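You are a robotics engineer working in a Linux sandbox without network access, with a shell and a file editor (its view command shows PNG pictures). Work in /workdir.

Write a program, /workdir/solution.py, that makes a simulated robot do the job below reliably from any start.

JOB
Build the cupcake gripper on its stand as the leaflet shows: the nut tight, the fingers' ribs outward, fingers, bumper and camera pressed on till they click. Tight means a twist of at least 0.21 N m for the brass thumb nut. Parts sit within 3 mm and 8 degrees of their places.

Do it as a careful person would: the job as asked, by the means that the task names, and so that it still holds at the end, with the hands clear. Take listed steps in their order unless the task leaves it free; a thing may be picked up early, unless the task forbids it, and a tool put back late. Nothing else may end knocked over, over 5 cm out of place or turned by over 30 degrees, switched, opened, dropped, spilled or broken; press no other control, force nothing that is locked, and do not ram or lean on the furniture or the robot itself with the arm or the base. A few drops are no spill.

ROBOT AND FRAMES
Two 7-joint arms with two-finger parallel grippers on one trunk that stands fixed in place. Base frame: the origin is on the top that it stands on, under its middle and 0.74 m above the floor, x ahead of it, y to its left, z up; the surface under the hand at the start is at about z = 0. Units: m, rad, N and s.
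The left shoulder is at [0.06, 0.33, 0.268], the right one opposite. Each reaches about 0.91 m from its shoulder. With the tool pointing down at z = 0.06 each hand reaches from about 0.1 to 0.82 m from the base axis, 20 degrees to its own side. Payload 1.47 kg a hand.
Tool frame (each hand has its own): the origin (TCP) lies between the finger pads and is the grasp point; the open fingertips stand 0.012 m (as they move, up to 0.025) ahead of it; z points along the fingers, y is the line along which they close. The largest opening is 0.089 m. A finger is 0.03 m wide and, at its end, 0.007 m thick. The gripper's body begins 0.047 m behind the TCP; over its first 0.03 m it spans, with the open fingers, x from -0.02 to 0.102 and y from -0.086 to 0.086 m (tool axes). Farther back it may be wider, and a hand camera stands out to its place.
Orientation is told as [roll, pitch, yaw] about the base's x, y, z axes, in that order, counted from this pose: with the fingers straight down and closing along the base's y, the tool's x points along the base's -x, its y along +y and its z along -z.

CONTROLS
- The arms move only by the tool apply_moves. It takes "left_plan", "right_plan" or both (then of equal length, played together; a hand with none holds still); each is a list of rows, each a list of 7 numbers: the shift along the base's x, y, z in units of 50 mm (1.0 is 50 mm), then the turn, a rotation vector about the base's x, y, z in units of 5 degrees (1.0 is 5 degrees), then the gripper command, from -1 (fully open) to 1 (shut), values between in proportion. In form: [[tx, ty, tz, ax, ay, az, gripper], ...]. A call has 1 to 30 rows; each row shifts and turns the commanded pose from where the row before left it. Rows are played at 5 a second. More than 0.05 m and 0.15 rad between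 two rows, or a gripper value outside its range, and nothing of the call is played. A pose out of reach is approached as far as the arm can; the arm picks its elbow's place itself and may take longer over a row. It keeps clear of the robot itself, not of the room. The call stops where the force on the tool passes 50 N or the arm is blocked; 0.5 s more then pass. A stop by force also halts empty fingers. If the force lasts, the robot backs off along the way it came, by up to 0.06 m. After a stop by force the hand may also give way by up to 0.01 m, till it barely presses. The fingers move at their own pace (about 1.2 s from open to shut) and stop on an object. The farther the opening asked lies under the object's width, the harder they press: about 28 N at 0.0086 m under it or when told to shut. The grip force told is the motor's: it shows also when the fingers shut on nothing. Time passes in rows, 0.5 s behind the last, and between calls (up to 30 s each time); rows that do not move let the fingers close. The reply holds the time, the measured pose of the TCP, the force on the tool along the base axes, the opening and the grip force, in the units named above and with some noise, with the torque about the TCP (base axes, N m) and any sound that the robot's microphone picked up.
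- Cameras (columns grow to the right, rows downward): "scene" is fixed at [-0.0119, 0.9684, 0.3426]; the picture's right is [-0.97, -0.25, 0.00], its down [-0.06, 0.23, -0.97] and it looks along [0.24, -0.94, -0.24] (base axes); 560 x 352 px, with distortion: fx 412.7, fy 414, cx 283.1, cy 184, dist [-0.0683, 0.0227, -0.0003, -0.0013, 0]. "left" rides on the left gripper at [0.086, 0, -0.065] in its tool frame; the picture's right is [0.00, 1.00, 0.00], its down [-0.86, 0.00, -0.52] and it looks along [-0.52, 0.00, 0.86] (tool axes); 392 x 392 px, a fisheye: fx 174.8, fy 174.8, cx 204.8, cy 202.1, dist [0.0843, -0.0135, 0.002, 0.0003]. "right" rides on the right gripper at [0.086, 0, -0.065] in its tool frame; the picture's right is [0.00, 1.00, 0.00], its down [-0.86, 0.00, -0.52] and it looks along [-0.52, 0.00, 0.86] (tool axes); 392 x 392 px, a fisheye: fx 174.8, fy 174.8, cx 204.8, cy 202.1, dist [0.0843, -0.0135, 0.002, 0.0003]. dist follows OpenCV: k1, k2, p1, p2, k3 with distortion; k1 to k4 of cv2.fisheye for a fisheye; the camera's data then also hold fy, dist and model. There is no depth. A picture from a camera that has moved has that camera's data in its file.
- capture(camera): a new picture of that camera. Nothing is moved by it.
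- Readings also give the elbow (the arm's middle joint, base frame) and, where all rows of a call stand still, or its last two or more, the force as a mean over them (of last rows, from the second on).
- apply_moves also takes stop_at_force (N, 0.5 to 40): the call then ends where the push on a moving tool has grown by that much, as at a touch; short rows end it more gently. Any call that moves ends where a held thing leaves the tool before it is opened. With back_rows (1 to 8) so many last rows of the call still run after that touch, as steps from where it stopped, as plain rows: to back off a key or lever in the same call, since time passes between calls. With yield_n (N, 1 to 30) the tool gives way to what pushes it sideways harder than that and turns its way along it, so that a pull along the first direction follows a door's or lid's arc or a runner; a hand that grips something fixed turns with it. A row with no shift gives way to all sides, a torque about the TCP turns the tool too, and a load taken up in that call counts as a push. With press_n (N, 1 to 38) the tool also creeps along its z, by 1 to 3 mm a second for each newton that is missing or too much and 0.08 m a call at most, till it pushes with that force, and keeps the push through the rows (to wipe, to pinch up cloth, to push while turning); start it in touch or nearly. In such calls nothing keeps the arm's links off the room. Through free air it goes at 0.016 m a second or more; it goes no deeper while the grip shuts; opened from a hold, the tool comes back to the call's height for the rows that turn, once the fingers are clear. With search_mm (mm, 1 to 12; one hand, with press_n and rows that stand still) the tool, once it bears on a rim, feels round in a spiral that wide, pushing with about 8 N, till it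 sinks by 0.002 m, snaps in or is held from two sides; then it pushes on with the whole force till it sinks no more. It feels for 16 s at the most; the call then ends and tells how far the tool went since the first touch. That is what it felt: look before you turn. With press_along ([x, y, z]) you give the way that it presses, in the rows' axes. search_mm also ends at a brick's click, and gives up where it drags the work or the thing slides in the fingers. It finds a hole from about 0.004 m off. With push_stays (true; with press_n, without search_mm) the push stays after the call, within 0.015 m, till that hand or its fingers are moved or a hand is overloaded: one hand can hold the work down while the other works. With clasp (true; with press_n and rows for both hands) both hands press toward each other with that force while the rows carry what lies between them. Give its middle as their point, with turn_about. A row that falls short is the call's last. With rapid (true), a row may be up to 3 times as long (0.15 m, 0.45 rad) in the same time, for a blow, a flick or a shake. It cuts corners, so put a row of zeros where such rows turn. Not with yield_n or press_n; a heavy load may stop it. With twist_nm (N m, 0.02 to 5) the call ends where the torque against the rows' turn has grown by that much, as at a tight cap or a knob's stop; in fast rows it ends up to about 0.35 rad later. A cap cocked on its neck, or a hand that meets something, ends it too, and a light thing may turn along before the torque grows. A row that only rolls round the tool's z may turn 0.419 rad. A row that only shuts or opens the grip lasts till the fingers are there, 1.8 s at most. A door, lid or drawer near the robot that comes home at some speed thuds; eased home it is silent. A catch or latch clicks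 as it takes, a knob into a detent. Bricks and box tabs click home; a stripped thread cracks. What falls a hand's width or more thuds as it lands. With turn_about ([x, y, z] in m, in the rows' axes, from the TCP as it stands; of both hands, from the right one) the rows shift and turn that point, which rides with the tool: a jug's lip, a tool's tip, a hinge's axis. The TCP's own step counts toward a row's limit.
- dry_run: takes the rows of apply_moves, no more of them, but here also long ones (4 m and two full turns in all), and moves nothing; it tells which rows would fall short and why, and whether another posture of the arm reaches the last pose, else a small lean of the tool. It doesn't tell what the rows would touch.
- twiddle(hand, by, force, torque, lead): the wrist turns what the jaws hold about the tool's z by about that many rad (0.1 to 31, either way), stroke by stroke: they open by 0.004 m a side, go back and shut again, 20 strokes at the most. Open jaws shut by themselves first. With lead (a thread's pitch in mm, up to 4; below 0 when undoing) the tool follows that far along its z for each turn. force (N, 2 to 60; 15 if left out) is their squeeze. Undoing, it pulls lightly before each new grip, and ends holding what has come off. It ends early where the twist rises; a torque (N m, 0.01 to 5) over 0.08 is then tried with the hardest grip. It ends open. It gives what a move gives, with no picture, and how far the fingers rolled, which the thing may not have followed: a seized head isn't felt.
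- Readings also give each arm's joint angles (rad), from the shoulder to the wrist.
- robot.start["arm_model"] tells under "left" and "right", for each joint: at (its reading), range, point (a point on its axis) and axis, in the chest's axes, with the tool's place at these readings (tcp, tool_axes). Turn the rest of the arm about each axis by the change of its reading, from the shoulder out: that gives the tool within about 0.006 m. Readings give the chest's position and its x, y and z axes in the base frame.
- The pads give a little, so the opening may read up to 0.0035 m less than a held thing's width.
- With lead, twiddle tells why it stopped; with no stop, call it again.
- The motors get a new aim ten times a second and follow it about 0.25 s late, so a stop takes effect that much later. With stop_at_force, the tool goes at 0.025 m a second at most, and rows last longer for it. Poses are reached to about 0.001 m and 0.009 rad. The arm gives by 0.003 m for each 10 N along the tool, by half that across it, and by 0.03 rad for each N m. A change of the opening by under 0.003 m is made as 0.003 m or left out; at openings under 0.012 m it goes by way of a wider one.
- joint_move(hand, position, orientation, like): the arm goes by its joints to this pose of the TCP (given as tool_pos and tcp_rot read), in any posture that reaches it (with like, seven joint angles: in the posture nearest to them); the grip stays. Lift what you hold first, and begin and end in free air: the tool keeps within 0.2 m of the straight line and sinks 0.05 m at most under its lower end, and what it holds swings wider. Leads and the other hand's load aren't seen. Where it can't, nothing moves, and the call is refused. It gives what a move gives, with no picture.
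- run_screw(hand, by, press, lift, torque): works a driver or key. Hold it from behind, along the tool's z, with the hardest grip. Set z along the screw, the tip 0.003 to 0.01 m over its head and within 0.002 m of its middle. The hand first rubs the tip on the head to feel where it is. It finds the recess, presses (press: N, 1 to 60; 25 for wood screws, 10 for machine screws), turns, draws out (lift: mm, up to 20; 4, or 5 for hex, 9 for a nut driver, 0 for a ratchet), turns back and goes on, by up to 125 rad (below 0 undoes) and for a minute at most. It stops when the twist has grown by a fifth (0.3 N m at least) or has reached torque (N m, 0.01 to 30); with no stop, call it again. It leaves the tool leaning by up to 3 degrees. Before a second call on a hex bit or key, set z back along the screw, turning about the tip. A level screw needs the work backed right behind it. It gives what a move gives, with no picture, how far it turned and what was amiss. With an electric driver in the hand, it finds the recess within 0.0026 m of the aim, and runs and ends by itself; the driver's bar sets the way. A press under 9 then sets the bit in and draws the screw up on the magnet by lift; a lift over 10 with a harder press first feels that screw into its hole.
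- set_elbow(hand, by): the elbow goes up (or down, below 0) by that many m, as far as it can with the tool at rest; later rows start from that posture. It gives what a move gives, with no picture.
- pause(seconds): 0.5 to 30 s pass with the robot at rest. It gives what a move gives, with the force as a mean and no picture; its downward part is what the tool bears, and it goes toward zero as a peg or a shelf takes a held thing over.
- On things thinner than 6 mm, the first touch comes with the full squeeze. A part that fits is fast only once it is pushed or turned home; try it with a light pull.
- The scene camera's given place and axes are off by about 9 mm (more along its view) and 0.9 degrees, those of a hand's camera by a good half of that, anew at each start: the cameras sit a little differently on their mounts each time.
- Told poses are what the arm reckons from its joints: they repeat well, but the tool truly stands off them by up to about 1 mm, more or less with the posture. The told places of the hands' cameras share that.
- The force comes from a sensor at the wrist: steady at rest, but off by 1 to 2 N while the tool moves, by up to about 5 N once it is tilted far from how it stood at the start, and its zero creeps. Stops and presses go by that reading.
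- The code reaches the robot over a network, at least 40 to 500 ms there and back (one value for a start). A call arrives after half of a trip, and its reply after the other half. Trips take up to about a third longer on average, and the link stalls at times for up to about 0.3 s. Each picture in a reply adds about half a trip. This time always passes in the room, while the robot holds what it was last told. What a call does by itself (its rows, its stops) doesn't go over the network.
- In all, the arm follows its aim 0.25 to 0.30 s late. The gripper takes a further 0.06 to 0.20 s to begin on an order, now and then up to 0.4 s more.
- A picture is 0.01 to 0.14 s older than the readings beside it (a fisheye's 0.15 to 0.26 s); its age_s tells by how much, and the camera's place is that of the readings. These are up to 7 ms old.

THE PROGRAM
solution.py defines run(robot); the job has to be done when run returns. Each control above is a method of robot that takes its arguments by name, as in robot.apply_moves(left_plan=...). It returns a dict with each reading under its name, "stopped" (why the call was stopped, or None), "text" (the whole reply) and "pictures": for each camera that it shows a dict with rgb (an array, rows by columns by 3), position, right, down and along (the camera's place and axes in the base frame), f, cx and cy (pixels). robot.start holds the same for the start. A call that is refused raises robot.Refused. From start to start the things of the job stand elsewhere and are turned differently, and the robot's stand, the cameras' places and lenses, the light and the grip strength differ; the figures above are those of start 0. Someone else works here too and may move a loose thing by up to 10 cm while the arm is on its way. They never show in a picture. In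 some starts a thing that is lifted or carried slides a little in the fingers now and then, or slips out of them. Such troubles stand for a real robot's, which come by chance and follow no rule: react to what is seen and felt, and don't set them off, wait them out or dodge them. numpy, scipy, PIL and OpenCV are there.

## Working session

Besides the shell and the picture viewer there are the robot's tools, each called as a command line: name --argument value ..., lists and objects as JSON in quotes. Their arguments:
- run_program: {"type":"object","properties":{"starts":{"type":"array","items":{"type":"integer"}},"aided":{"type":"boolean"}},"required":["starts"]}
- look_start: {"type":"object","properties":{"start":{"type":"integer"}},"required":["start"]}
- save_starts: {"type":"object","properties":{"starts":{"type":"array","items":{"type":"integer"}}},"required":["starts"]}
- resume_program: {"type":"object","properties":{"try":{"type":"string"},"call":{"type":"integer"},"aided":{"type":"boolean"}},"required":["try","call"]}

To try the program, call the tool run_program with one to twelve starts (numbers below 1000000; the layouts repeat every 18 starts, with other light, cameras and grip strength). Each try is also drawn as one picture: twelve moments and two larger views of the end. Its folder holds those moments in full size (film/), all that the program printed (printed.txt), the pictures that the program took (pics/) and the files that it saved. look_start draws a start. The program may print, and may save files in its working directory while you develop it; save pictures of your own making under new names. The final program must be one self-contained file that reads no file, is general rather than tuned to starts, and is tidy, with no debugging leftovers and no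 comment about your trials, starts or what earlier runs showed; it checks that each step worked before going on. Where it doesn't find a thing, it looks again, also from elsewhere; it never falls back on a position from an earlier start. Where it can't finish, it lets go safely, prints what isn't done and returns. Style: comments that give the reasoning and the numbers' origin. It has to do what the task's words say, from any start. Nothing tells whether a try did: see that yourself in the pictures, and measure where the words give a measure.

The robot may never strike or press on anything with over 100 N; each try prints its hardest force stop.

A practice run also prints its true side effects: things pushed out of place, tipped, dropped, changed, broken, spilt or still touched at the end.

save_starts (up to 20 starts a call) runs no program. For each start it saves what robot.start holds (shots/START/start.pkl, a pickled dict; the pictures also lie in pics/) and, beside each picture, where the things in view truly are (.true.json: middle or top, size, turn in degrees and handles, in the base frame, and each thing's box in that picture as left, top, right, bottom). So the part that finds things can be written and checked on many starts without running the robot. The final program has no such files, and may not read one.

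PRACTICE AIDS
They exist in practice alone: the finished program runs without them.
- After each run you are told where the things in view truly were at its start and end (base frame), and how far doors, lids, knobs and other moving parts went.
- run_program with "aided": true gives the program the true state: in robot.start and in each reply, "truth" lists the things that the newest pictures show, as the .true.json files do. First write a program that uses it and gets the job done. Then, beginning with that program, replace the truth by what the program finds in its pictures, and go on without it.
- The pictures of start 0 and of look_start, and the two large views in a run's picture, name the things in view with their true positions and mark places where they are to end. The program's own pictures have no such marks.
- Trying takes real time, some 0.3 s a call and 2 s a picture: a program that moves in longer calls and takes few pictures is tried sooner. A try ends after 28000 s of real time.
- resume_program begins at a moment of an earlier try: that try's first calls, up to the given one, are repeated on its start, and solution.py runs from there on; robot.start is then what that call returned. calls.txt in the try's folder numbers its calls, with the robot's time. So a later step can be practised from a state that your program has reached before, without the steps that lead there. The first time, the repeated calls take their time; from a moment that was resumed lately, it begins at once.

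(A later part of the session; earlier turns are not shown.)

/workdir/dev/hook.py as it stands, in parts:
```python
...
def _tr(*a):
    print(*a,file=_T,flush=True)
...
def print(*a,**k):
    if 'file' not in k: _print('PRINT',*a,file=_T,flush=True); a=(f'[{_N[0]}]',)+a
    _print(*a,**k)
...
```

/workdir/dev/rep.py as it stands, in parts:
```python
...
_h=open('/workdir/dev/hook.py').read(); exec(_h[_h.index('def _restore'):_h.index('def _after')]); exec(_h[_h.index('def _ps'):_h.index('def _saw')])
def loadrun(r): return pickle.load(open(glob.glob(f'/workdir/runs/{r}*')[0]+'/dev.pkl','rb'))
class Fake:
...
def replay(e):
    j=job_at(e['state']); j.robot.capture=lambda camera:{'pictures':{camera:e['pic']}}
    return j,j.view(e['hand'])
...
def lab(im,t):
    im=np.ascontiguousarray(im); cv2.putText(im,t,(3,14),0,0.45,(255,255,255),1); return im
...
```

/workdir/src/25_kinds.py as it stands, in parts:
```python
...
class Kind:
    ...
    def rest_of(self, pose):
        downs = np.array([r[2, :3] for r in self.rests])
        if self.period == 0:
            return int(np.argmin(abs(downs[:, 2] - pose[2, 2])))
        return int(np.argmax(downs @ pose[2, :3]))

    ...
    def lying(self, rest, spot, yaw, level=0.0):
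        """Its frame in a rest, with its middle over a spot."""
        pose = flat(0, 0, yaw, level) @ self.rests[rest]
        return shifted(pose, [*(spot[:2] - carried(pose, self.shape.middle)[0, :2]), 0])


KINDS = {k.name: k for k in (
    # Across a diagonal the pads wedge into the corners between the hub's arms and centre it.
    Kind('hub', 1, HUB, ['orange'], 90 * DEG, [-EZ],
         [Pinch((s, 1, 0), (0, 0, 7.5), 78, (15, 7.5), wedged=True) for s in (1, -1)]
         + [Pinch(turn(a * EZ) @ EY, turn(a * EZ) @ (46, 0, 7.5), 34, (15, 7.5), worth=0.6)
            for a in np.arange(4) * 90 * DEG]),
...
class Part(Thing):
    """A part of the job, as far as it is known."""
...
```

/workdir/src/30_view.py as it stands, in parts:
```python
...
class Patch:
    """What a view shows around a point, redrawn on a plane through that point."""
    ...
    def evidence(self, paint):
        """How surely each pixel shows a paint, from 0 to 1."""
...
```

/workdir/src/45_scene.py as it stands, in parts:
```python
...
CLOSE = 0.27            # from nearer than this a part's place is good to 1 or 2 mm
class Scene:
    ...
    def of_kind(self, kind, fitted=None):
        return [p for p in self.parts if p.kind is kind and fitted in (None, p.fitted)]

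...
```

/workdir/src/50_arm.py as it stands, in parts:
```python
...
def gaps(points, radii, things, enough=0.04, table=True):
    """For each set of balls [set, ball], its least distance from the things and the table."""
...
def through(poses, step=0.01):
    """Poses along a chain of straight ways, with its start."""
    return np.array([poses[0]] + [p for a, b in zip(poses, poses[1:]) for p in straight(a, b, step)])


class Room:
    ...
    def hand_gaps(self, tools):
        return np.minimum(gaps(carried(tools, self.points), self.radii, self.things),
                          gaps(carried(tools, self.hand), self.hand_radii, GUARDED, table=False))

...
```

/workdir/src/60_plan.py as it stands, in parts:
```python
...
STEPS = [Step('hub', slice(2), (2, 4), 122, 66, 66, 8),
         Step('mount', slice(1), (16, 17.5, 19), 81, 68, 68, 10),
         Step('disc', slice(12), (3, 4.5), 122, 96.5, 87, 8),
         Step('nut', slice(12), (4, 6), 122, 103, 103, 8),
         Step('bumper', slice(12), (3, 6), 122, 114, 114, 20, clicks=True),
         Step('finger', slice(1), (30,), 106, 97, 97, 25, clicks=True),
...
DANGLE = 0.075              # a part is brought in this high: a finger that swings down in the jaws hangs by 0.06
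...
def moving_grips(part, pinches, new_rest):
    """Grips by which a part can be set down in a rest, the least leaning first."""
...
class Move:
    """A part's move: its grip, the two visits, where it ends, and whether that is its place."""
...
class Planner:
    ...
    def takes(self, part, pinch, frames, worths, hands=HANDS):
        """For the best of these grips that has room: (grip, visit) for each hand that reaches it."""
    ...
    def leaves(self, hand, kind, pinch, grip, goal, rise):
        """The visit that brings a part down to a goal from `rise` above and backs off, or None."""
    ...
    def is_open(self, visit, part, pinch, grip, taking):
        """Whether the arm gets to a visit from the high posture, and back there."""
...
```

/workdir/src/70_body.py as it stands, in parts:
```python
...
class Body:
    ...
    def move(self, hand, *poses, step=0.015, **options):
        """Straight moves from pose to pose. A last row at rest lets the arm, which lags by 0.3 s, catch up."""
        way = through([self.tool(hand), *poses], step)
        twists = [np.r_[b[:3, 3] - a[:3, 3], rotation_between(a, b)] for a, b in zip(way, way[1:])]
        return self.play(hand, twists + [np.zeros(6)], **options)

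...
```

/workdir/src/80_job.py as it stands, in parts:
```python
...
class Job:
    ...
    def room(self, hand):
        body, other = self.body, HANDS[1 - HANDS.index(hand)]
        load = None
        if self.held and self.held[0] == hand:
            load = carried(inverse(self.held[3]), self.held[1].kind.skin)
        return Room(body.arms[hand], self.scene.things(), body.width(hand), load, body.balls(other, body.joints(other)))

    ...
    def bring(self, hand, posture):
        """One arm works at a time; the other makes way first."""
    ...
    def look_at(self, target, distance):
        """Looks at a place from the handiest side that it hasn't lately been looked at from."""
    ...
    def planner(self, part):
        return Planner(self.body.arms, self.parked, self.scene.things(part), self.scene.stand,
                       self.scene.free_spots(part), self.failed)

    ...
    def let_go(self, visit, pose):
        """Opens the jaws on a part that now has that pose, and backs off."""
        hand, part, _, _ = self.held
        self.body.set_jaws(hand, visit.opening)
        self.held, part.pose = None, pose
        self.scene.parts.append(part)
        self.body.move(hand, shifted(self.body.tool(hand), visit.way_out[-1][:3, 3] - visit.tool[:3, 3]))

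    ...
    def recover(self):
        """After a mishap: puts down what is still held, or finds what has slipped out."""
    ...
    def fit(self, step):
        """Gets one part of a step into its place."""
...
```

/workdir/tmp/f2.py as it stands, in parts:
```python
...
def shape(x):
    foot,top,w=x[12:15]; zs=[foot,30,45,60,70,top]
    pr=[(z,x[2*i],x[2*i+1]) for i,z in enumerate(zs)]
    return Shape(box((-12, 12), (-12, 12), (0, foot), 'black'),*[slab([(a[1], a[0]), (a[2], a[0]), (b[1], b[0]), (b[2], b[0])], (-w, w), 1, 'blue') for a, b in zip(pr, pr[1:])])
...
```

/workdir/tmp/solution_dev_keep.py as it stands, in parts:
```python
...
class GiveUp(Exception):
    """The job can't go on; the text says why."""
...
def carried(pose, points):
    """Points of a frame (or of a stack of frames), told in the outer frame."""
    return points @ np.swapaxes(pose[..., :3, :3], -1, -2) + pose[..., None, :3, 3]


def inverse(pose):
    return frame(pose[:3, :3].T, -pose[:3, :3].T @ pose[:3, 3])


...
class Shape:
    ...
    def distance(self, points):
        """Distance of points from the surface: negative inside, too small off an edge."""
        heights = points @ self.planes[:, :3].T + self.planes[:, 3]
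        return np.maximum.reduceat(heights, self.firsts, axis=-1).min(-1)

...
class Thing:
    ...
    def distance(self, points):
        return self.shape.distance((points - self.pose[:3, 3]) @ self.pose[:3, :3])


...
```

```bash
cd /workdir; export OMP_NUM_THREADS=1; timeout 550 python3 tmp/drops2.py 2>&1 | cut -c1-170
```

```text
015_start3 458 camera tool [ 358. -130.   87.] prev [ 347. -155.   93.] end [ 414. -115.   22.] tilt 180 dist 58 ['joint', 'r']
018_start11 379 mount tool [159. 179.  86.] prev [158. 180. 144.] end [160. 179.  19.] tilt 0 dist 1 ['joint', 'r']
018_start14 130 mount tool [108.  40.  89.] prev [100.  25.  33.] end [64. 39. 12.] tilt 90 dist 45 ['apply', 'r']
018_start15 70 hub tool [288.  43.  79.] prev [288.  43.  20.] end [286.  42.   8.] tilt 0 dist 2 ['apply', 'r']
018_start15 300 mount tool [ 303. -266.  101.] prev [ 303. -265.   41.] end [ 302. -265.   19.] tilt 0 dist 1 ['apply', 'l']
018_start15 798 camera tool [ 320. -258.  201.] prev [ 267. -282.  220.] end [ 481. -436.   12.] tilt 90 dist 239 ['apply', 'l']
018_start17 258 mount tool [280. 288. 165.] prev [280. 336. 100.] end [281. 306.  19.] tilt 0 dist 18 ['joint', 'r']
020_start27 569 finger tool [ 480. -160.  115.] prev [ 480. -160.   55.] end [ 530. -120.   13.] tilt 88 dist 65 ['apply', 'l']
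020_start32 318 finger tool [ 449. -481.   76.] prev [ 444. -408.  242.] end [ 423. -452.   11.] tilt 92 dist 39 ['joint', 'r']
020_start32 412 finger tool [ 262. -362.   94.] prev [ 258. -366.   92.] end [ 252. -345.   11.] tilt 92 dist 20 ['apply', 'r']
023_start18 246 nut tool [ 505. -171.   86.] prev [ 505. -170.   29.] end [ 506. -165.    8.] tilt 0 dist 6 ['apply', 'r']
023_start18 552 finger tool [ 362. -338.   98.] prev [-237.  627.  415.] end [ 322. -344.   11.] tilt 92 dist 41 ['joint', 'r']
023_start50 257 mount tool [340.  36. 185.] prev [245.  27. 104.] end [381. -19.  12.] tilt 90 dist 69 ['joint', 'r']
024_start43 184 mount tool [613. 118. 182.] prev [598. 203. 161.] end [631. 209.  12.] tilt 90 dist 93 ['joint', 'l']
024_start43 230 mount tool [579. 221.  80.] prev [-236. -628.  416.] end [585. 212.  12.] tilt 90 dist 11 ['joint', 'l']
024_start43 475 finger tool [390. -46. 188.] prev [431. -90. 199.] end [309. 173.  13.] tilt 88 dist 234 ['joint', 'r']
024_start45 212 disc tool [ 266. -225.   85.] prev [ 266. -224.   24.] end [ 264. -225.    5.] tilt 0 dist 2 ['apply', 'l']
024_start47 245 mount tool [ 258. -357.  105.] prev [499.  -1. 356.] end [ 258. -359.   19.] tilt 0 dist 2 ['joint', 'l']
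024_start47 446 finger tool [289. -37. 200.] prev [ 197. -199.  177.] end [225. -61.  35.] tilt 125 dist 68 ['joint', 'l']
026_start49 543 camera tool [224. -11.  91.] prev [224. -12.  31.] end [236.   3.  12.] tilt 90 dist 18 ['apply', 'l']
026_start53 55 hub tool [347. 284. 140.] prev [347. 284. 140.] end [343. 284.   8.] tilt 0 dist 4 ['joint', 'r']
026_start53 562 camera tool [293. -91.  85.] prev [ 304. -488.  108.] end [ 283. -107.   22.] tilt 0 dist 19 ['joint', 'r']
026_start60 903 camera tool [ 290. -364.  128.] prev [ 178. -334.   93.] end [ 202. -420.   12.] tilt 90 dist 104 ['joint', 'r']
026_start60 919 camera tool [ 307. -293.   84.] prev [ 211. -424.   94.] end [ 287. -218.   12.] tilt 90 dist 77 ['joint', 'r']
032_start69 193 mount tool [201. 112. 139.] prev [ 47. 139. 100.] end [156. 127.  19.] tilt 0 dist 48 ['joint', 'r']
033_start74 526 camera tool [ 375. -263.  101.] prev [ 398. -342.   85.] end [ 304. -218.   12.] tilt 90 dist 84 ['joint', 'r']
033_start77 507 camera tool [ 358. -239.  110.] prev [ 273. -348.   82.] end [ 355. -209.   22.] tilt 0 dist 30 ['joint', 'r']
033_start81 500 camera tool [ 396. -282.   91.] prev [ 396. -284.   32.] end [ 330. -223.   12.] tilt 90 dist 89 ['apply', 'r']
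033_start83 469 finger tool [ 309. -172.  175.] prev [ 386. -158.  122.] end [ 330. -103.    8.] tilt 104 dist 72 ['joint', 'l']
033_start83 567 finger tool [ 376. -366.  108.] prev [ 461. -352.  333.] end [ 392. -423.   11.] tilt 92 dist 59 ['joint', 'r']
034_start79 164 mount tool [834. -82.  82.] prev [868. -67.  94.] end [ 934. -151.   13.] tilt 62 dist 122 ['joint', 'r']
034_start84 307 finger tool [560. 245.  87.] prev [548. 191.  93.] end [573. 257.   8.] tilt 104 dist 17 ['joint', 'r']
034_start88 479 finger tool [ 406. -368.  189.] prev [ 408. -362.  230.] end [ 544. -464.    8.] tilt 104 dist 168 ['joint', 'r']
034_start88 645 camera tool [302. -22. 231.] prev [320.  23. 271.] end [55. 40. 12.] tilt 90 dist 255 ['joint', 'l']
034_start88 705 camera tool [ 357. -409.  233.] prev [ 343. -117.  263.] end [ 319. -380.   12.] tilt 90 dist 48 ['joint', 'r']
034_start89 69 mount tool [179. 168. 173.] prev [-238.  627.  415.] end [ 37. 247.  19.] tilt 33 dist 163 ['joint', 'r']
035_start97 167 mount tool [528. 210. 129.] prev [-237. -628.  415.] end [520. 272.  19.] tilt 33 dist 63 ['joint', 'l']
035_start97 414 nut tool [362. 131.  88.] prev [363. 131.  28.] end [362. 136.   8.] tilt 0 dist 5 ['apply', 'r']
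035_start97 805 finger tool [ 323. -108.   79.] prev [-237. -628.  416.] end [ 294. -123.   13.] tilt 88 dist 33 ['joint', 'l']
036_start102 466 finger tool [ 181. -138.  172.] prev [ 133. -139.  148.] end [ 80. -74.  11.] tilt 92 dist 119 ['joint', 'r']
036_start104 42 hub tool [391. 194.  78.] prev [392. 194.  20.] end [392. 190.   8.] tilt 0 dist 4 ['apply', 'r']
036_start105 247 disc tool [ 321. -361.   84.] prev [ 321. -361.   25.] end [ 320. -363.    5.] tilt 0 dist 2 ['apply', 'r']
036_start105 290 nut tool [ 225. -184.   89.] prev [ 226. -184.   28.] end [ 226. -182.    8.] tilt 0 dist 2 ['apply', 'l']
036_start105 555 finger tool [ 621. -510.  154.] prev [ 620. -509.   93.] end [ 590. -521.    8.] tilt 104 dist 33 ['joint', 'r']
036_start108 218 disc tool [116. -35.  84.] prev [116. -35.  25.] end [116. -39.   5.] tilt 0 dist 4 ['apply', 'l']
036_start108 359 finger tool [ 482. -281.   94.] prev [ 444. -300.   84.] end [ 371. -277.    8.] tilt 104 dist 111 ['joint', 'r']
036_start108 394 finger tool [ 398. -156.  100.] prev [ 412. -276.  179.] end [ 436. -120.    8.] tilt 104 dist 52 ['joint', 'r']
038_start118 436 finger tool [503. 260. 106.] prev [506. 304.  84.] end [499. 286.   8.] tilt 104 dist 26 ['joint', 'l']
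123 runs
```

```bash
cd /workdir; cat dev/build.py; cat src/10_geometry.py | sed -n 1,152p | grep -n "def \|^class " ; for s in $(seq 98 109); do python3 - $s <<'E'
import sys,pickle,glob
exec(open('/workdir/dev/rep.py').read())
D=loadrun('036_start'+sys.argv[1]); st=D['end']; print(sys.argv[1],int(sys.argv[1])%18,st['stand'][:2,3].round(2),None if st['board'] is None else st['board'][:2,3].round(2))
E
done; for s in 0 1 2 3 4 5 6 7; do grep -h "^STAND" runs/03[2-4]_start*/trace.txt >/dev/null; done; for d in runs/03[2-4]_start*; do n=${d##*start}; echo $((n%18)) $(grep -h "^STAND" $d/trace.txt | sed 's/.*board//'); done | sort -n | uniq | tr '\n' ';'
```

```text
import glob,sys
a=sys.argv[1:]
s=''.join(open(f).read() for f in sorted(glob.glob('/workdir/src/[0-9]*.py')))
if 'final' not in a:
    res=[x[7:].split(':') for x in a if x.startswith('resume=')]; stop=[x[5:] for x in a if x.startswith('stop=')]
    s+=f"\n\nRESUME={(res[0][0],int(res[0][1])) if res else None!r}\nSTOP={stop[0] if stop else None!r}\n"+open('/workdir/dev/hook.py').read()
    for x in a:
        if x.startswith('extra='): s+=open(x[6:]).read()
compile(s,'solution.py','exec'); open('/workdir/solution.py','w').write(s); print(len(s.splitlines()),'lines')
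17:class GiveUp(Exception):
21:class Retry(Exception):
29:def unit(v):
33:def turn(rotvec):
37:def frame(rot=np.eye(3), pos=(0, 0, 0)):
43:def flat(x, y, yaw, z=0.0):
48:def shifted(pose, by):
52:def carried(pose, points):
57:def inverse(pose):
61:def rotation_between(a, b):
66:def yaw_of(pose):
70:def wrap(angle, period=2 * np.pi):
74:def levelling(down):
82:class Piece:
85:    def __init__(self, corners, paint):
93:    def skin(self, spacing):
105:def box(x, y, z, paint):
109:def rod(radius, z, paint, at=(0, 0), sides=20):
115:def slab(outline, span, across, paint):
120:class Shape:
123:    def __init__(self, *pieces):
131:    def distance(self, points):
136:    def skin(self, spacing):
141:class Thing:
144:    def __init__(self, shape, pose):
148:    def middle(self):
151:    def distance(self, points):
98 8 [0.34 0.07] [0.25 0.3 ]
99 9 [ 0.3  -0.03] [0.07 0.07]
100 10 [ 0.57 -0.04] [0.8  0.05]
101 11 [0.26 0.01] [0.04 0.11]
102 12 [0.36 0.09] [0.46 0.32]
103 13 [ 0.34 -0.03] [0.25 0.21]
104 14 [ 0.34 -0.13] [0.25 0.1 ]
105 15 [ 0.4  -0.13] [ 0.17 -0.03]
106 16 [ 0.34 -0.18] [0.25 0.05]
107 17 [0.29 0.12] [0.21 0.35]
108 0 [0.34 0.07] [0.25 0.3 ]
109 1 [ 0.34 -0.08] [0.25 0.15]
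0 [0.249 0.304];0 [0.252 0.308];1 [0.249 0.151];1 [0.25 0.155];2 [0.249 0.207];2 [0.25 0.205];3 [0.249 0.305];3 [0.251 0.302];4 [0.248 0.153];4 [0.249 0.153];5 [0.252 0.201];6 [0.201 0.155];7 [0.754 0.051];7 [0.8 0.049];7 [0.8 0.05];7 [0.803 0.05 ];8 [0.247 0.305];8 [0.249 0.302];9 [0.065 0.077];9 [0.07 0.075];10 [0.801 0.05 ];10 [0.803 0.051];11 [0.034 0.11 ];11 [0.034 0.111];12 [0.463 0.32 ];12 [0.464 0.322];13 [0.248 0.205];13 [0.25 0.204];14 [0.249 0.102];14 [0.252 0.104];15 [ 0.172 -0.031];15 [ 0.176 -0.03 ];16 [0.247 0.056];16 [0.249 0.056];17 [ 0.431 -0.564];17 [0.201 0.354];
```

```bash
cd /workdir; cat > tmp/x_data.py <<'E'

_TARGETS=[]
def _drop_on(j,part,top,rng,taken):
    b,s,k=j.body,j.scene,part.kind
    for d in (0.2,0.24):
        if part in s.parts and part.seen_from>CLOSE: j.look_at(part.middle,d)
    if part not in s.parts: return None
    P=j.planner(part); rest0=k.rest_of(part.pose)
    rests=list(rng.permutation(len(k.rests)))
    if k.name in('nut','bumper') and rng.random()<0.7: rests=[rest0]
    for rest in rests+[rest0]:
        for pinch,frames,worths in itertools.islice(moving_grips(part,k.pinches,rest),4):
            for grip,take in P.takes(part,pinch,frames,worths):
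                if not P.is_open(take,part,pinch,grip,True): continue
                for _ in range(25):
                    if top=='board': spot=carried(s.board.pose,np.array([[rng.uniform(-0.1,0.1),rng.uniform(-0.032,0.032),0]]))[0]; lv=0.015
                    else:
                        a=rng.uniform(0.9,5.4); spot=carried(s.stand.pose,np.array([[np.cos(a),np.sin(a),0]])*rng.uniform(0.055,0.095))[0]; lv=0.012
                        if s.stand.distance(spot[None]+[0,0,0.006])[0]>0.003: continue
                    if any(np.linalg.norm((spot-t)[:2])<0.07 for t in taken): continue
                    goal=k.lying(rest,spot,rng.uniform(0,6.28),lv+rng.uniform(0.004,0.02))
                    if gaps(carried(goal[None],k.skin),0,P.things)[0]<0.002: continue
                    leave=P.leaves(take.hand,k,pinch,grip,goal,DANGLE)
                    if not leave or not P.is_open(leave,Part(k,goal,0),pinch,grip,False): continue
                    if P.room(take.hand,pinch.reads,load=carried(inverse(grip),k.skin)).hand_gaps(through(leave.way_in)).min()<0.001: continue
                    return Move(pinch,grip,take,leave,goal,False)
    return None
def _assemble(j):
    rng=np.random.default_rng(); b,s=j.body,j.scene; taken=[]
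    j.fit(STEPS[0])
    names=list(rng.permutation(['mount','mount','mount','finger','finger','camera','nut','bumper']))+['disc']
    tops=['plate','board']*3
    for name in names:
        if not tops: break
        ps=[p for p in s.of_kind(KINDS[name],False)]
        if not ps: continue
        part=ps[rng.integers(len(ps))]; j.viewed.clear()
        try:
            m=_drop_on(j,part,tops[0],rng,taken)
            if not m: _tr('NOMOVE',name,tops[0]); tops=tops[1:]+tops[:1]; continue
            j.take(part,m); hand=m.take.hand
            j.bring(hand,m.leave.first); b.move(hand,m.leave.tool,stop_at_force=4)
            j.let_go(m.leave,m.goal); part.fitted=True; taken.append(part.middle); top=tops.pop(0)
            n0=len(_LOG); j.viewed.clear()
            for d in (0.3,0.2,0.2,0.22): j.look_at(part.middle,d)
            _TARGETS.append((name,top,part.pose,n0,len(_LOG)))
        except Retry as t:
            print('trouble',t); j.recover()
    pickle.dump(_TARGETS,open('targets.pkl','wb'))
    raise GiveUp('data')
Job.assemble=_assemble
E
python3 dev/build.py extra=tmp/x_data.py
```

```text
2400 lines
```

run_program --starts '[100,101,102,103,104,105,106,107,108,109]' --aided true

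```text
start 100: the program ran to its end; ended at 528 s after 286 calls; force stops 0; side effects: none; picture: runs/039_start100/film.png
truly, at the start (base frame, m): orange cross hub middle [0.73, -0.107, 0.008], turned 162.0 degrees; white finger mount middle [0.675, 0.125, 0.019], turned 172.0 degrees; white finger mount middle [0.9, -0.154, 0.019], turned 87.0 degrees; white finger mount middle [0.46, -0.061, 0.019], turned 77.0 degrees; white finger mount middle [0.818, 0.188, 0.019], turned -7.0 degrees; red clamp disc middle [0.19, -0.291, 0.005], turned 53.0 degrees; brass thumb nut middle [0.382, 0.079, 0.008], turned 57.0 degrees; green palm bumper middle [0.334, -0.143, 0.009], turned 175.0 degrees; black camera middle [0.341, -0.059, 0.012], turned -174.0 degrees; blue finger middle [0.502, 0.236, 0.011], turned -59.0 degrees; blue finger middle [0.143, -0.07, 0.011], turned 17.0 degrees; blue finger middle [0.233, -0.017, 0.011], turned 35.0 degrees; blue finger middle [0.396, -0.036, 0.011], turned -177.0 degrees; cupcake gripper leaflet middle [0.572, -0.312, 0.133], turned -180.0 degrees
truly, at the end (base frame, m): orange cross hub middle [0.57, -0.04, 0.074], turned 180.0 degrees; white finger mount middle [0.675, 0.125, 0.019], turned 172.0 degrees; white finger mount middle [0.901, -0.155, 0.019], turned 87.0 degrees; white finger mount middle [0.468, 0.039, 0.019], turned 65.0 degrees; white finger mount middle [0.67, 0.004, 0.012], turned -97.0 degrees; red clamp disc middle [0.19, -0.291, 0.005], turned 53.0 degrees; brass thumb nut middle [0.71, 0.047, 0.023], turned -27.0 degrees; green palm bumper middle [0.334, -0.143, 0.009], turned 175.0 degrees; black camera middle [0.592, 0.071, 0.012], turned -179.0 degrees; blue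 finger middle [0.502, 0.236, 0.011], turned -59.0 degrees; blue finger middle [0.866, 0.034, 0.026], turned 71.0 degrees; blue finger middle [0.233, -0.017, 0.011], turned 35.0 degrees; blue finger middle [0.396, -0.036, 0.011], turned -177.0 degrees
[190] trouble the jaws shut to 27.1 mm on the mount
[242] trouble the bumper is not where it was
[280] Not finished, since data. Left to do: fit 2 x mount, fit 1 x disc, fit 1 x bumper, fit 3 x finger, tighten the nut.
[286] calls 286 pics 49 cpu 57

start 101: the program ran to its end; ended at 583 s after 300 calls; force stops 0; side effects: none; picture: runs/039_start101/film.png
truly, at the start (base frame, m): orange cross hub middle [0.161, 0.173, 0.008], turned 51.0 degrees; white finger mount middle [-0.092, 0.079, 0.019], turned -14.0 degrees; white finger mount middle [0.13, -0.069, 0.019], turned -108.0 degrees; white finger mount middle [0.129, -0.162, 0.019], turned -62.0 degrees; white finger mount middle [0.184, -0.035, 0.019], turned -53.0 degrees; red clamp disc middle [0.337, -0.066, 0.005], turned 100.0 degrees; brass thumb nut middle [0.66, -0.021, 0.008], turned 98.0 degrees; green palm bumper middle [0.338, -0.223, 0.009], turned 27.0 degrees; black camera middle [0.443, -0.193, 0.012], turned 23.0 degrees; blue finger middle [0.221, -0.121, 0.011], turned 169.0 degrees; blue finger middle [0.561, -0.159, 0.011], turned -48.0 degrees; blue finger middle [0.454, -0.364, 0.011], turned -27.0 degrees; blue finger middle [0.414, -0.008, 0.011], turned -49.0 degrees; cupcake gripper leaflet middle [0.452, 0.197, 0.133], turned -45.0 degrees
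truly, at the end (base frame, m): orange cross hub middle [0.262, 0.007, 0.074], turned 44.0 degrees; white finger mount middle [-0.092, 0.079, 0.019], turned -14.0 degrees; white finger mount middle [0.13, -0.069, 0.019], turned -108.0 degrees; white finger mount middle [0.071, 0.059, 0.027], turned 62.0 degrees; white finger mount middle [0.034, 0.149, 0.027], turned 97.0 degrees; red clamp disc middle [0.337, -0.066, 0.005], turned 100.0 degrees; brass thumb nut middle [0.66, -0.021, 0.008], turned 98.0 degrees; green palm bumper middle [0.351, -0.147, 0.009], turned 32.0 degrees; black camera middle [0.159, 0.071, 0.012], turned -168.0 degrees; blue finger middle [0.342, 0.042, 0.022], turned -21.0 degrees; blue finger middle [0.561, -0.159, 0.011], turned -48.0 degrees; blue finger middle [0.454, -0.364, 0.011], turned -27.0 degrees
[110] trouble the jaws shut to 0.0 mm on the bumper
[293] Not finished, since data. Left to do: fit 2 x mount, fit 1 x disc, fit 1 x nut, fit 1 x bumper, fit 2 x finger, tighten the nut.
[300] calls 300 pics 48 cpu 95

start 102: the program ran to its end; ended at 586 s after 262 calls; force stops 0; side effects: none; picture: runs/039_start102/film.png
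truly, at the start (base frame, m): orange cross hub middle [0.495, 0.158, 0.008], turned 102.0 degrees; white finger mount middle [0.49, 0.488, 0.019], turned -155.0 degrees; white finger mount middle [0.374, 0.328, 0.019], turned -97.0 degrees; white finger mount middle [0.692, 0.241, 0.019], turned 170.0 degrees; white finger mount middle [0.282, 0.031, 0.019], turned -127.0 degrees; red clamp disc middle [0.297, 0.175, 0.005], turned 33.0 degrees; brass thumb nut middle [0.232, 0.246, 0.008], turned -56.0 degrees; green palm bumper middle [0.216, 0.107, 0.009], turned -168.0 degrees; black camera middle [0.2, -0.23, 0.012], turned 80.0 degrees; blue finger middle [0.33, -0.027, 0.011], turned -158.0 degrees; blue finger middle [0.022, 0.188, 0.011], turned 106.0 degrees; blue finger middle [0.016, -0.131, 0.011], turned -112.0 degrees; blue finger middle [0.209, -0.074, 0.011], turned 28.0 degrees; cupcake gripper leaflet middle [0.551, -0.098, 0.133], turned -135.0 degrees; parts board middle [0.463, 0.322, 0.008], turned -135.0 degrees
truly, at the end (base frame, m): orange cross hub middle [0.361, 0.092, 0.074], turned 135.0 degrees; white finger mount middle [0.49, 0.488, 0.019], turned -155.0 degrees; white finger mount middle [0.473, 0.215, 0.016], turned -58.0 degrees; white finger mount middle [0.393, -0.019, 0.013], turned 143.0 degrees; white finger mount middle [0.483, 0.422, 0.016], turned 171.0 degrees; red clamp disc middle [0.297, 0.175, 0.005], turned 33.0 degrees; brass thumb nut middle [0.232, 0.246, 0.008], turned -56.0 degrees; green palm bumper middle [0.444, 0.086, 0.021], turned 21.0 degrees; black camera middle [0.485, 0.342, 0.037], turned -55.0 degrees; blue finger middle [0.33, -0.027, 0.011], turned -158.0 degrees; blue finger middle [0.022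, 0.188, 0.011], turned 106.0 degrees; blue finger middle [0.39, 0.164, 0.025], turned -61.0 degrees; blue finger middle [0.209, -0.074, 0.011], turned 28.0 degrees
[258] Not finished, since data. Left to do: fit 1 x mount, fit 1 x disc, fit 1 x nut, fit 3 x finger, tighten the nut.
[261] calls 261 pics 49 cpu 57

start 103: the program ran to its end; ended at 387 s after 211 calls; force stops 0; side effects: none; picture: runs/039_start103/film.png
truly, at the start (base frame, m): orange cross hub middle [0.397, 0.107, 0.008], turned -42.0 degrees; white finger mount middle [0.334, 0.277, 0.019], turned 19.0 degrees; white finger mount middle [0.541, 0.256, 0.019], turned -89.0 degrees; white finger mount middle [0.177, 0.175, 0.019], turned -5.0 degrees; white finger mount middle [0.428, -0.031, 0.019], turned 65.0 degrees; red clamp disc middle [0.571, -0.363, 0.005], turned 99.0 degrees; brass thumb nut middle [0.296, -0.234, 0.008], turned -95.0 degrees; green palm bumper middle [0.411, -0.287, 0.009], turned -170.0 degrees; black camera middle [0.23, 0.002, 0.012], turned 175.0 degrees; blue finger middle [0.202, -0.109, 0.011], turned 61.0 degrees; blue finger middle [0.399, -0.183, 0.011], turned 19.0 degrees; blue finger middle [0.329, -0.151, 0.011], turned -147.0 degrees; blue finger middle [0.15, -0.232, 0.011], turned -135.0 degrees; parts board middle [0.25, 0.205, 0.008], turned -90.0 degrees; cupcake gripper leaflet middle [0.609, -0.03, 0.133], turned -90.0 degrees
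truly, at the end (base frame, m): orange cross hub middle [0.341, -0.03, 0.074], turned -90.0 degrees; white finger mount middle [0.374, 0.075, 0.016], turned 10.0 degrees; white finger mount middle [0.541, 0.256, 0.019], turned -89.0 degrees; white finger mount middle [0.41, -0.076, 0.032], turned 122.0 degrees; red clamp disc middle [0.255, 0.131, 0.02], turned 71.0 degrees; brass thumb nut middle [0.266, 0.209, 0.023], turned 94.0 degrees; green palm bumper middle [0.395, -0.303, 0.009], turned 112.0 degrees; black camera middle [0.23, 0.002, 0.012], turned 175.0 degrees; blue finger middle [0.202, -0.109, 0.011], turned 61.0 degrees; blue finger middle [0.399, -0.183, 0.011], turned 19.0 degrees; blue finger middle [0.329, -0.151, 0.011], turned -147.0 degrees; blue finger middle [0.15, -0.232, 0.011], turned -135.0 degrees
[138] trouble the bumper is no longer held as it was
[207] Not finished, since data. Left to do: fit 2 x mount, fit 1 x bumper, fit 4 x finger, fit 1 x camera, tighten the nut.
[211] calls 211 pics 43 cpu 52

start 104: the program ran to its end; ended at 498 s after 234 calls; force stops 0; side effects: none; picture: runs/039_start104/film.png
truly, at the start (base frame, m): orange cross hub middle [0.392, 0.194, 0.008], turned 143.0 degrees; white finger mount middle [0.094, 0.015, 0.019], turned 59.0 degrees; white finger mount middle [0.173, 0.156, 0.019], turned -53.0 degrees; white finger mount middle [0.156, -0.024, 0.019], turned 95.0 degrees; white finger mount middle [0.233, -0.088, 0.019], turned 134.0 degrees; red clamp disc middle [0.259, -0.255, 0.005], turned -26.0 degrees; brass thumb nut middle [0.379, -0.537, 0.008], turned 56.0 degrees; green palm bumper middle [0.442, -0.355, 0.009], turned -137.0 degrees; black camera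 middle [0.122, -0.098, 0.012], turned 88.0 degrees; blue finger middle [0.45, -0.201, 0.011], turned 0.0 degrees; blue finger middle [0.143, -0.223, 0.011], turned -27.0 degrees; blue finger middle [0.449, -0.106, 0.011], turned 156.0 degrees; blue finger middle [0.357, -0.302, 0.011], turned -124.0 degrees; cupcake gripper leaflet middle [0.605, -0.101, 0.133], turned -87.0 degrees; parts board middle [0.25, 0.105, 0.008], turned -90.0 degrees
truly, at the end (base frame, m): orange cross hub middle [0.34, -0.13, 0.074], turned 90.0 degrees; white finger mount middle [0.094, 0.015, 0.019], turned 59.0 degrees; white finger mount middle [0.173, 0.156, 0.019], turned -53.0 degrees; white finger mount middle [0.156, -0.024, 0.019], turned 95.0 degrees; white finger mount middle [0.233, -0.088, 0.019], turned 134.0 degrees; red clamp disc middle [0.408, -0.189, 0.017], turned 136.0 degrees; brass thumb nut middle [0.379, -0.537, 0.008], turned 56.0 degrees; green palm bumper middle [0.412, -0.086, 0.021], turned -47.0 degrees; black camera middle [0.235, 0.107, 0.037], turned -82.0 degrees; blue finger middle [0.45, -0.201, 0.011], turned 0.0 degrees; blue finger middle [0.246, 0.027, 0.026], turned -141.0 degrees; blue finger middle [0.449, -0.106, 0.011], turned 156.0 degrees; blue finger middle [0.357, -0.302, 0.011], turned -124.0 degrees
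[191] trouble the mount is not where it was
[229] Not finished, since data. Left to do: fit 4 x mount, fit 1 x nut, fit 3 x finger, tighten the nut.
[234] calls 234 pics 44 cpu 125

start 105: the program ran to its end; ended at 545 s after 283 calls; force stops 0; side effects: none; picture: runs/039_start105/film.png
truly, at the start (base frame, m): orange cross hub middle [0.288, 0.044, 0.008], turned 176.0 degrees; white finger mount middle [0.1, -0.198, 0.019], turned -172.0 degrees; white finger mount middle [0.138, 0.207, 0.019], turned 90.0 degrees; white finger mount middle [0.045, 0.141, 0.019], turned -59.0 degrees; white finger mount middle [0.019, -0.183, 0.019], turned -98.0 degrees; red clamp disc middle [0.71, -0.155, 0.005], turned -146.0 degrees; brass thumb nut middle [0.226, -0.184, 0.008], turned -118.0 degrees; green palm bumper middle [0.549, -0.393, 0.009], turned 172.0 degrees; black camera middle [0.581, -0.217, 0.012], turned 129.0 degrees; blue finger middle [0.607, -0.508, 0.011], turned -86.0 degrees; blue finger middle [0.518, -0.231, 0.011], turned 41.0 degrees; blue finger middle [0.782, -0.242, 0.011], turned 21.0 degrees; blue finger middle [0.405, -0.537, 0.011], turned -167.0 degrees; cupcake gripper leaflet middle [0.571, 0.072, 0.133], turned -45.0 degrees; parts board middle [0.173, -0.032, 0.008], turned -45.0 degrees
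truly, at the end (base frame, m): orange cross hub middle [0.403, -0.135, 0.074], turned 135.0 degrees; white finger mount middle [0.479, -0.122, 0.032], turned 130.0 degrees; white finger mount middle [0.138, 0.207, 0.019], turned 90.0 degrees; white finger mount middle [0.147, 0.011, 0.034], turned -157.0 degrees; white finger mount middle [0.316, -0.126, 0.032], turned 173.0 degrees; red clamp disc middle [0.71, -0.155, 0.005], turned -146.0 degrees; brass thumb nut middle [0.226, -0.184, 0.008], turned -118.0 degrees; green palm bumper middle [0.419, -0.055, 0.021], turned -103.0 degrees; black camera middle [0.229, -0.107, 0.037], turned 42.0 degrees; blue finger middle [0.201, -0.037, 0.026], turned -173.0 degrees; blue finger middle [0.782, -0.242, 0.011], turned 21.0 degrees; blue finger middle [0.405, -0.537, 0.011], turned -167.0 degrees; scrap tray middle [-0.332, 0.672, 0.015], turned -45.0 degrees
[278] Not finished, since data. Left to do: fit 1 x mount, fit 1 x disc, fit 1 x nut, fit 3 x finger, tighten the nut.
[282] calls 282 pics 52 cpu 71

start 106: the program ran to its end; ended at 389 s after 229 calls; force stops 0; side effects: none; picture: runs/039_start106/film.png
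truly, at the start (base frame, m): orange cross hub middle [0.447, 0.127, 0.008], turned -170.0 degrees; white finger mount middle [0.188, 0.138, 0.019], turned -18.0 degrees; white finger mount middle [0.138, 0.016, 0.019], turned 88.0 degrees; white finger mount middle [0.337, 0.22, 0.019], turned -100.0 degrees; white finger mount middle [0.186, -0.247, 0.019], turned -95.0 degrees; red clamp disc middle [0.245, -0.433, 0.005], turned 115.0 degrees; brass thumb nut middle [0.434, -0.335, 0.008], turned -132.0 degrees; green palm bumper middle [0.164, -0.341, 0.009], turned 14.0 degrees; black camera middle [0.302, -0.287, 0.012], turned -103.0 degrees; blue finger middle [0.367, -0.473, 0.011], turned 89.0 degrees; blue finger middle [0.441, -0.188, 0.011], turned -11.0 degrees; blue finger middle [0.156, -0.138, 0.011], turned -174.0 degrees; blue finger middle [0.356, -0.358, 0.011], turned 8.0 degrees; cupcake gripper leaflet middle [0.59, -0.182, 0.133], turned -90.0 degrees; parts board middle [0.25, 0.055, 0.008], turned -90.0 degrees
truly, at the end (base frame, m): orange cross hub middle [0.34, -0.18, 0.074], turned 178.0 degrees; white finger mount middle [0.188, 0.138, 0.019], turned -18.0 degrees; white finger mount middle [0.302, -0.125, 0.032], turned 163.0 degrees; white finger mount middle [0.387, -0.24, 0.032], turned 75.0 degrees; white finger mount middle [0.186, -0.247, 0.019], turned -95.0 degrees; red clamp disc middle [0.245, -0.433, 0.005], turned 115.0 degrees; brass thumb nut middle [0.221, -0.023, 0.029], turned -64.0 degrees; green palm bumper middle [0.164, -0.341, 0.009], turned 14.0 degrees; black camera middle [0.302, -0.287, 0.012], turned -103.0 degrees; blue finger middle [0.175, 0.105, 0.013], turned 7.0 degrees; blue finger middle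 [0.441, -0.188, 0.011], turned -11.0 degrees; blue finger middle [0.383, -0.093, 0.021], turned 41.0 degrees; blue finger middle [0.356, -0.358, 0.011], turned 8.0 degrees
[149] trouble the jaws shut to 26.9 mm on the mount
[225] Not finished, since data. Left to do: fit 2 x mount, fit 1 x disc, fit 1 x bumper, fit 2 x finger, fit 1 x camera, tighten the nut.
[229] calls 229 pics 46 cpu 44

start 107: the program ran to its end; ended at 499 s after 252 calls; force stops 0; side effects: none; picture: runs/039_start107/film.png
truly, at the start (base frame, m): orange cross hub middle [0.346, 0.283, 0.008], turned -117.0 degrees; white finger mount middle [0.075, 0.142, 0.019], turned -25.0 degrees; white finger mount middle [0.344, 0.423, 0.019], turned 31.0 degrees; white finger mount middle [0.138, 0.185, 0.019], turned 93.0 degrees; white finger mount middle [0.103, 0.433, 0.019], turned 29.0 degrees; red clamp disc middle [0.355, -0.122, 0.005], turned -151.0 degrees; brass thumb nut middle [0.229, 0.002, 0.008], turned -169.0 degrees; green palm bumper middle [0.2, -0.061, 0.009], turned 157.0 degrees; black camera middle [0.016, -0.122, 0.012], turned -158.0 degrees; blue finger middle [0.262, -0.212, 0.011], turned 63.0 degrees; blue finger middle [0.123, -0.054, 0.011], turned -56.0 degrees; blue finger middle [0.418, 0.032, 0.011], turned -1.0 degrees; blue finger middle [0.301, -0.021, 0.011], turned -18.0 degrees; cupcake gripper leaflet middle [0.559, 0.12, 0.133], turned -90.0 degrees; parts board middle [0.2, 0.355, 0.008], turned -90.0 degrees
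truly, at the end (base frame, m): orange cross hub middle [0.29, 0.12, 0.074], turned 180.0 degrees; white finger mount middle [0.075, 0.142, 0.019], turned -25.0 degrees; white finger mount middle [0.223, 0.279, 0.027], turned -24.0 degrees; white finger mount middle [0.138, 0.185, 0.019], turned 93.0 degrees; white finger mount middle [0.346, 0.18, 0.032], turned -3.0 degrees; red clamp disc middle [0.355, -0.122, 0.005], turned -151.0 degrees; brass thumb nut middle [0.229, 0.002, 0.008], turned -169.0 degrees; green palm bumper middle [0.2, -0.061, 0.009], turned 157.0 degrees; black camera middle [0.217, 0.391, 0.037], turned -55.0 degrees; blue finger middle [0.318, 0.016, 0.044], turned 143.0 degrees; blue finger middle [0.123, -0.054, 0.011], turned -56.0 degrees; blue finger middle [0.233, 0.196, 0.023], turned -13.0 degrees; blue finger middle [0.301, -0.021, 0.011], turned -18.0 degrees
[45] Trying again: the hand touched something on its way in.
[84] trouble the jaws shut to 26.7 mm on the mount
[246] Not finished, since data. Left to do: fit 2 x mount, fit 1 x disc, fit 1 x nut, fit 1 x bumper, fit 2 x finger, tighten the nut.
[251] calls 251 pics 50 cpu 80

start 108: the program ran to its end; ended at 472 s after 248 calls; force stops 0; side effects: none; picture: runs/039_start108/film.png
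truly, at the start (base frame, m): orange cross hub middle [0.393, 0.222, 0.008], turned 82.0 degrees; white finger mount middle [0.118, 0.465, 0.019], turned -123.0 degrees; white finger mount middle [0.351, 0.345, 0.019], turned 111.0 degrees; white finger mount middle [0.454, 0.088, 0.019], turned 90.0 degrees; white finger mount middle [0.196, 0.14, 0.019], turned 57.0 degrees; red clamp disc middle [0.116, -0.035, 0.005], turned -21.0 degrees; brass thumb nut middle [0.506, -0.17, 0.008], turned 98.0 degrees; green palm bumper middle [0.423, -0.167, 0.009], turned 175.0 degrees; black camera middle [0.429, -0.019, 0.012], turned -115.0 degrees; blue finger middle [0.129, 0.041, 0.011], turned -88.0 degrees; blue finger middle [0.351, -0.359, 0.011], turned 60.0 degrees; blue finger middle [0.33, -0.051, 0.011], turned -160.0 degrees; blue finger middle [0.216, -0.102, 0.011], turned 107.0 degrees; cupcake gripper leaflet middle [0.608, 0.083, 0.133], turned -90.0 degrees; parts board middle [0.25, 0.305, 0.008], turned -90.0 degrees
truly, at the end (base frame, m): orange cross hub middle [0.34, 0.07, 0.074], turned 90.0 degrees; white finger mount middle [0.301, 0.407, 0.015], turned 173.0 degrees; white finger mount middle [0.4, 0.13, 0.032], turned 70.0 degrees; white finger mount middle [0.454, 0.088, 0.019], turned 90.0 degrees; brass thumb nut middle [0.278, 0.24, 0.023], turned -144.0 degrees; green palm bumper middle [0.304, 0.136, 0.021], turned 153.0 degrees; black camera middle [0.238, 0.339, 0.037], turned 2.0 degrees; blue finger middle [0.362, -0.056, 0.011], turned 164.0 degrees; blue finger middle [0.33, -0.051, 0.011], turned -160.0 degrees; blue finger middle [0.216, -0.102, 0.011], turned 107.0 degrees
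[244] Not finished, since data. Left to do: fit 2 x mount, fit 1 x disc, fit 3 x finger, tighten the nut.
[248] calls 248 pics 49 cpu 44

start 109: the program ran to its end; ended at 442 s after 266 calls; force stops 0; side effects: none; picture: runs/039_start109/film.png
truly, at the start (base frame, m): orange cross hub middle [0.39, 0.084, 0.008], turned 6.0 degrees; white finger mount middle [0.297, 0.208, 0.02], turned 164.0 degrees; white finger mount middle [0.111, 0.196, 0.019], turned -23.0 degrees; white finger mount middle [0.138, 0.065, 0.019], turned -90.0 degrees; white finger mount middle [0.341, -0.189, 0.019], turned 126.0 degrees; red clamp disc middle [0.183, -0.14, 0.005], turned 10.0 degrees; brass thumb nut middle [0.278, -0.353, 0.008], turned -50.0 degrees; green palm bumper middle [0.363, -0.363, 0.009], turned 161.0 degrees; black camera middle [0.479, -0.053, 0.012], turned 155.0 degrees; blue finger middle [0.221, -0.002, 0.011], turned 57.0 degrees; blue finger middle [0.331, -0.255, 0.011], turned 74.0 degrees; blue finger middle [0.209, -0.489, 0.011], turned -79.0 degrees; blue finger middle [0.429, -0.388, 0.011], turned 157.0 degrees; cupcake gripper leaflet middle [0.603, -0.077, 0.133], turned -91.0 degrees; parts board middle [0.25, 0.155, 0.008], turned -90.0 degrees
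truly, at the end (base frame, m): orange cross hub middle [0.34, -0.079, 0.074], turned 0.0 degrees; white finger mount middle [0.297, 0.208, 0.02], turned 164.0 degrees; white finger mount middle [0.263, 0.111, 0.034], turned -113.0 degrees; white finger mount middle [0.271, -0.032, 0.032], turned -99.0 degrees; white finger mount middle [0.188, 0.042, 0.012], turned 138.0 degrees; red clamp disc middle [0.183, -0.14, 0.005], turned 10.0 degrees; brass thumb nut middle [0.431, -0.129, 0.014], turned 72.0 degrees; green palm bumper middle [0.378, 0.013, 0.016], turned -172.0 degrees; black camera middle [0.455, -0.129, 0.012], turned 164.0 degrees; blue finger middle [0.221, -0.003, 0.011], turned 58.0 degrees; blue finger middle [0.331, -0.255, 0.011], turned 74.0 degrees; blue finger middle [0.235, 0.193, 0.026], turned -156.0 degrees; blue finger middle [0.429, -0.388, 0.011], turned 157.0 degrees
[204] trouble the camera is no longer held as it was
[262] Not finished, since data. Left to do: fit 1 x mount, fit 1 x disc, fit 3 x finger, fit 1 x camera, tighten the nut.
[266] calls 266 pics 52 cpu 49
```

```bash
cd /workdir; cat > tmp/samples.py <<'E'
exec(open('dev/rep.py').read())
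import os
def samples(pat='runs/039_*'):
    out=[]
    for d in sorted(glob.glob(pat)):
        if not os.path.exists(d+'/targets.pkl'): continue
        D=pickle.load(open(d+'/dev.pkl','rb'))
        for name,top,pose,a,b in pickle.load(open(d+'/targets.pkl','rb')):
            es=D['log'][a:b]; k=KINDS[name]; mid=carried(pose,k.shape.middle)[0]
            ts=[t for e in es for t in e['truth'] or [] if t['name'].endswith(name) or (name in('nut','disc') and name in t['name'])]
            if not ts: continue
            t=min(ts,key=lambda t:np.linalg.norm(t['centre']-mid))
            out.append(dict(run=d[5:],kind=k,top=top,pose=pose,truth=t,es=es,c=np.array(t['centre'])))
    return out
def scene_for(s,e):
    j,v=replay(e)
    j.scene.parts=[p for p in j.scene.parts if not(p.kind is s['kind'] and p.fitted and np.allclose(p.pose,s['pose']))]
    # earlier dropped parts: out of the scene, as unknown
    j.scene.parts=[p for p in j.scene.parts if p.kind.name=='hub' or not p.fitted]
    return j,v
E
cat > tmp/s1.py <<'E'
exec(open('tmp/samples.py').read())
S=samples(); print(len(S)); ims=[]
sel=[s for s in S if s['c'][2]>0.0135 and abs(s['c'][2]-0.019)>0.0005]
sel.sort(key=lambda s:(s['kind'].name,s['top']))
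for s in sel:
    e=s['es'][1]; j,v=scene_for(s,e)
    p=Patch(v,s['c'],0.06,100); ev=p.evidence(s['kind'].paints[0])
    im=np.hstack([p.rgb.clip(0,255),np.dstack([ev*255]*3)]).astype('u1'); im=cv2.resize(im,None,fx=1.3,fy=1.3)
    ims.append(lab(im,f"{s['run'][-3:]} {s['kind'].name} z{s['c'][2]*1000:.0f} t{s['truth']['tilt']}"))
print(len(ims)); ims+=[ims[0]*0]*(-len(ims)%5)
cv2.imwrite('tmp/sheet.png',np.vstack([np.hstack(ims[i:i+5]) for i in range(0,len(ims),5)])[...,::-1])
E
export OMP_NUM_THREADS=1; python3 tmp/s1.py
```

```text
52
44
```

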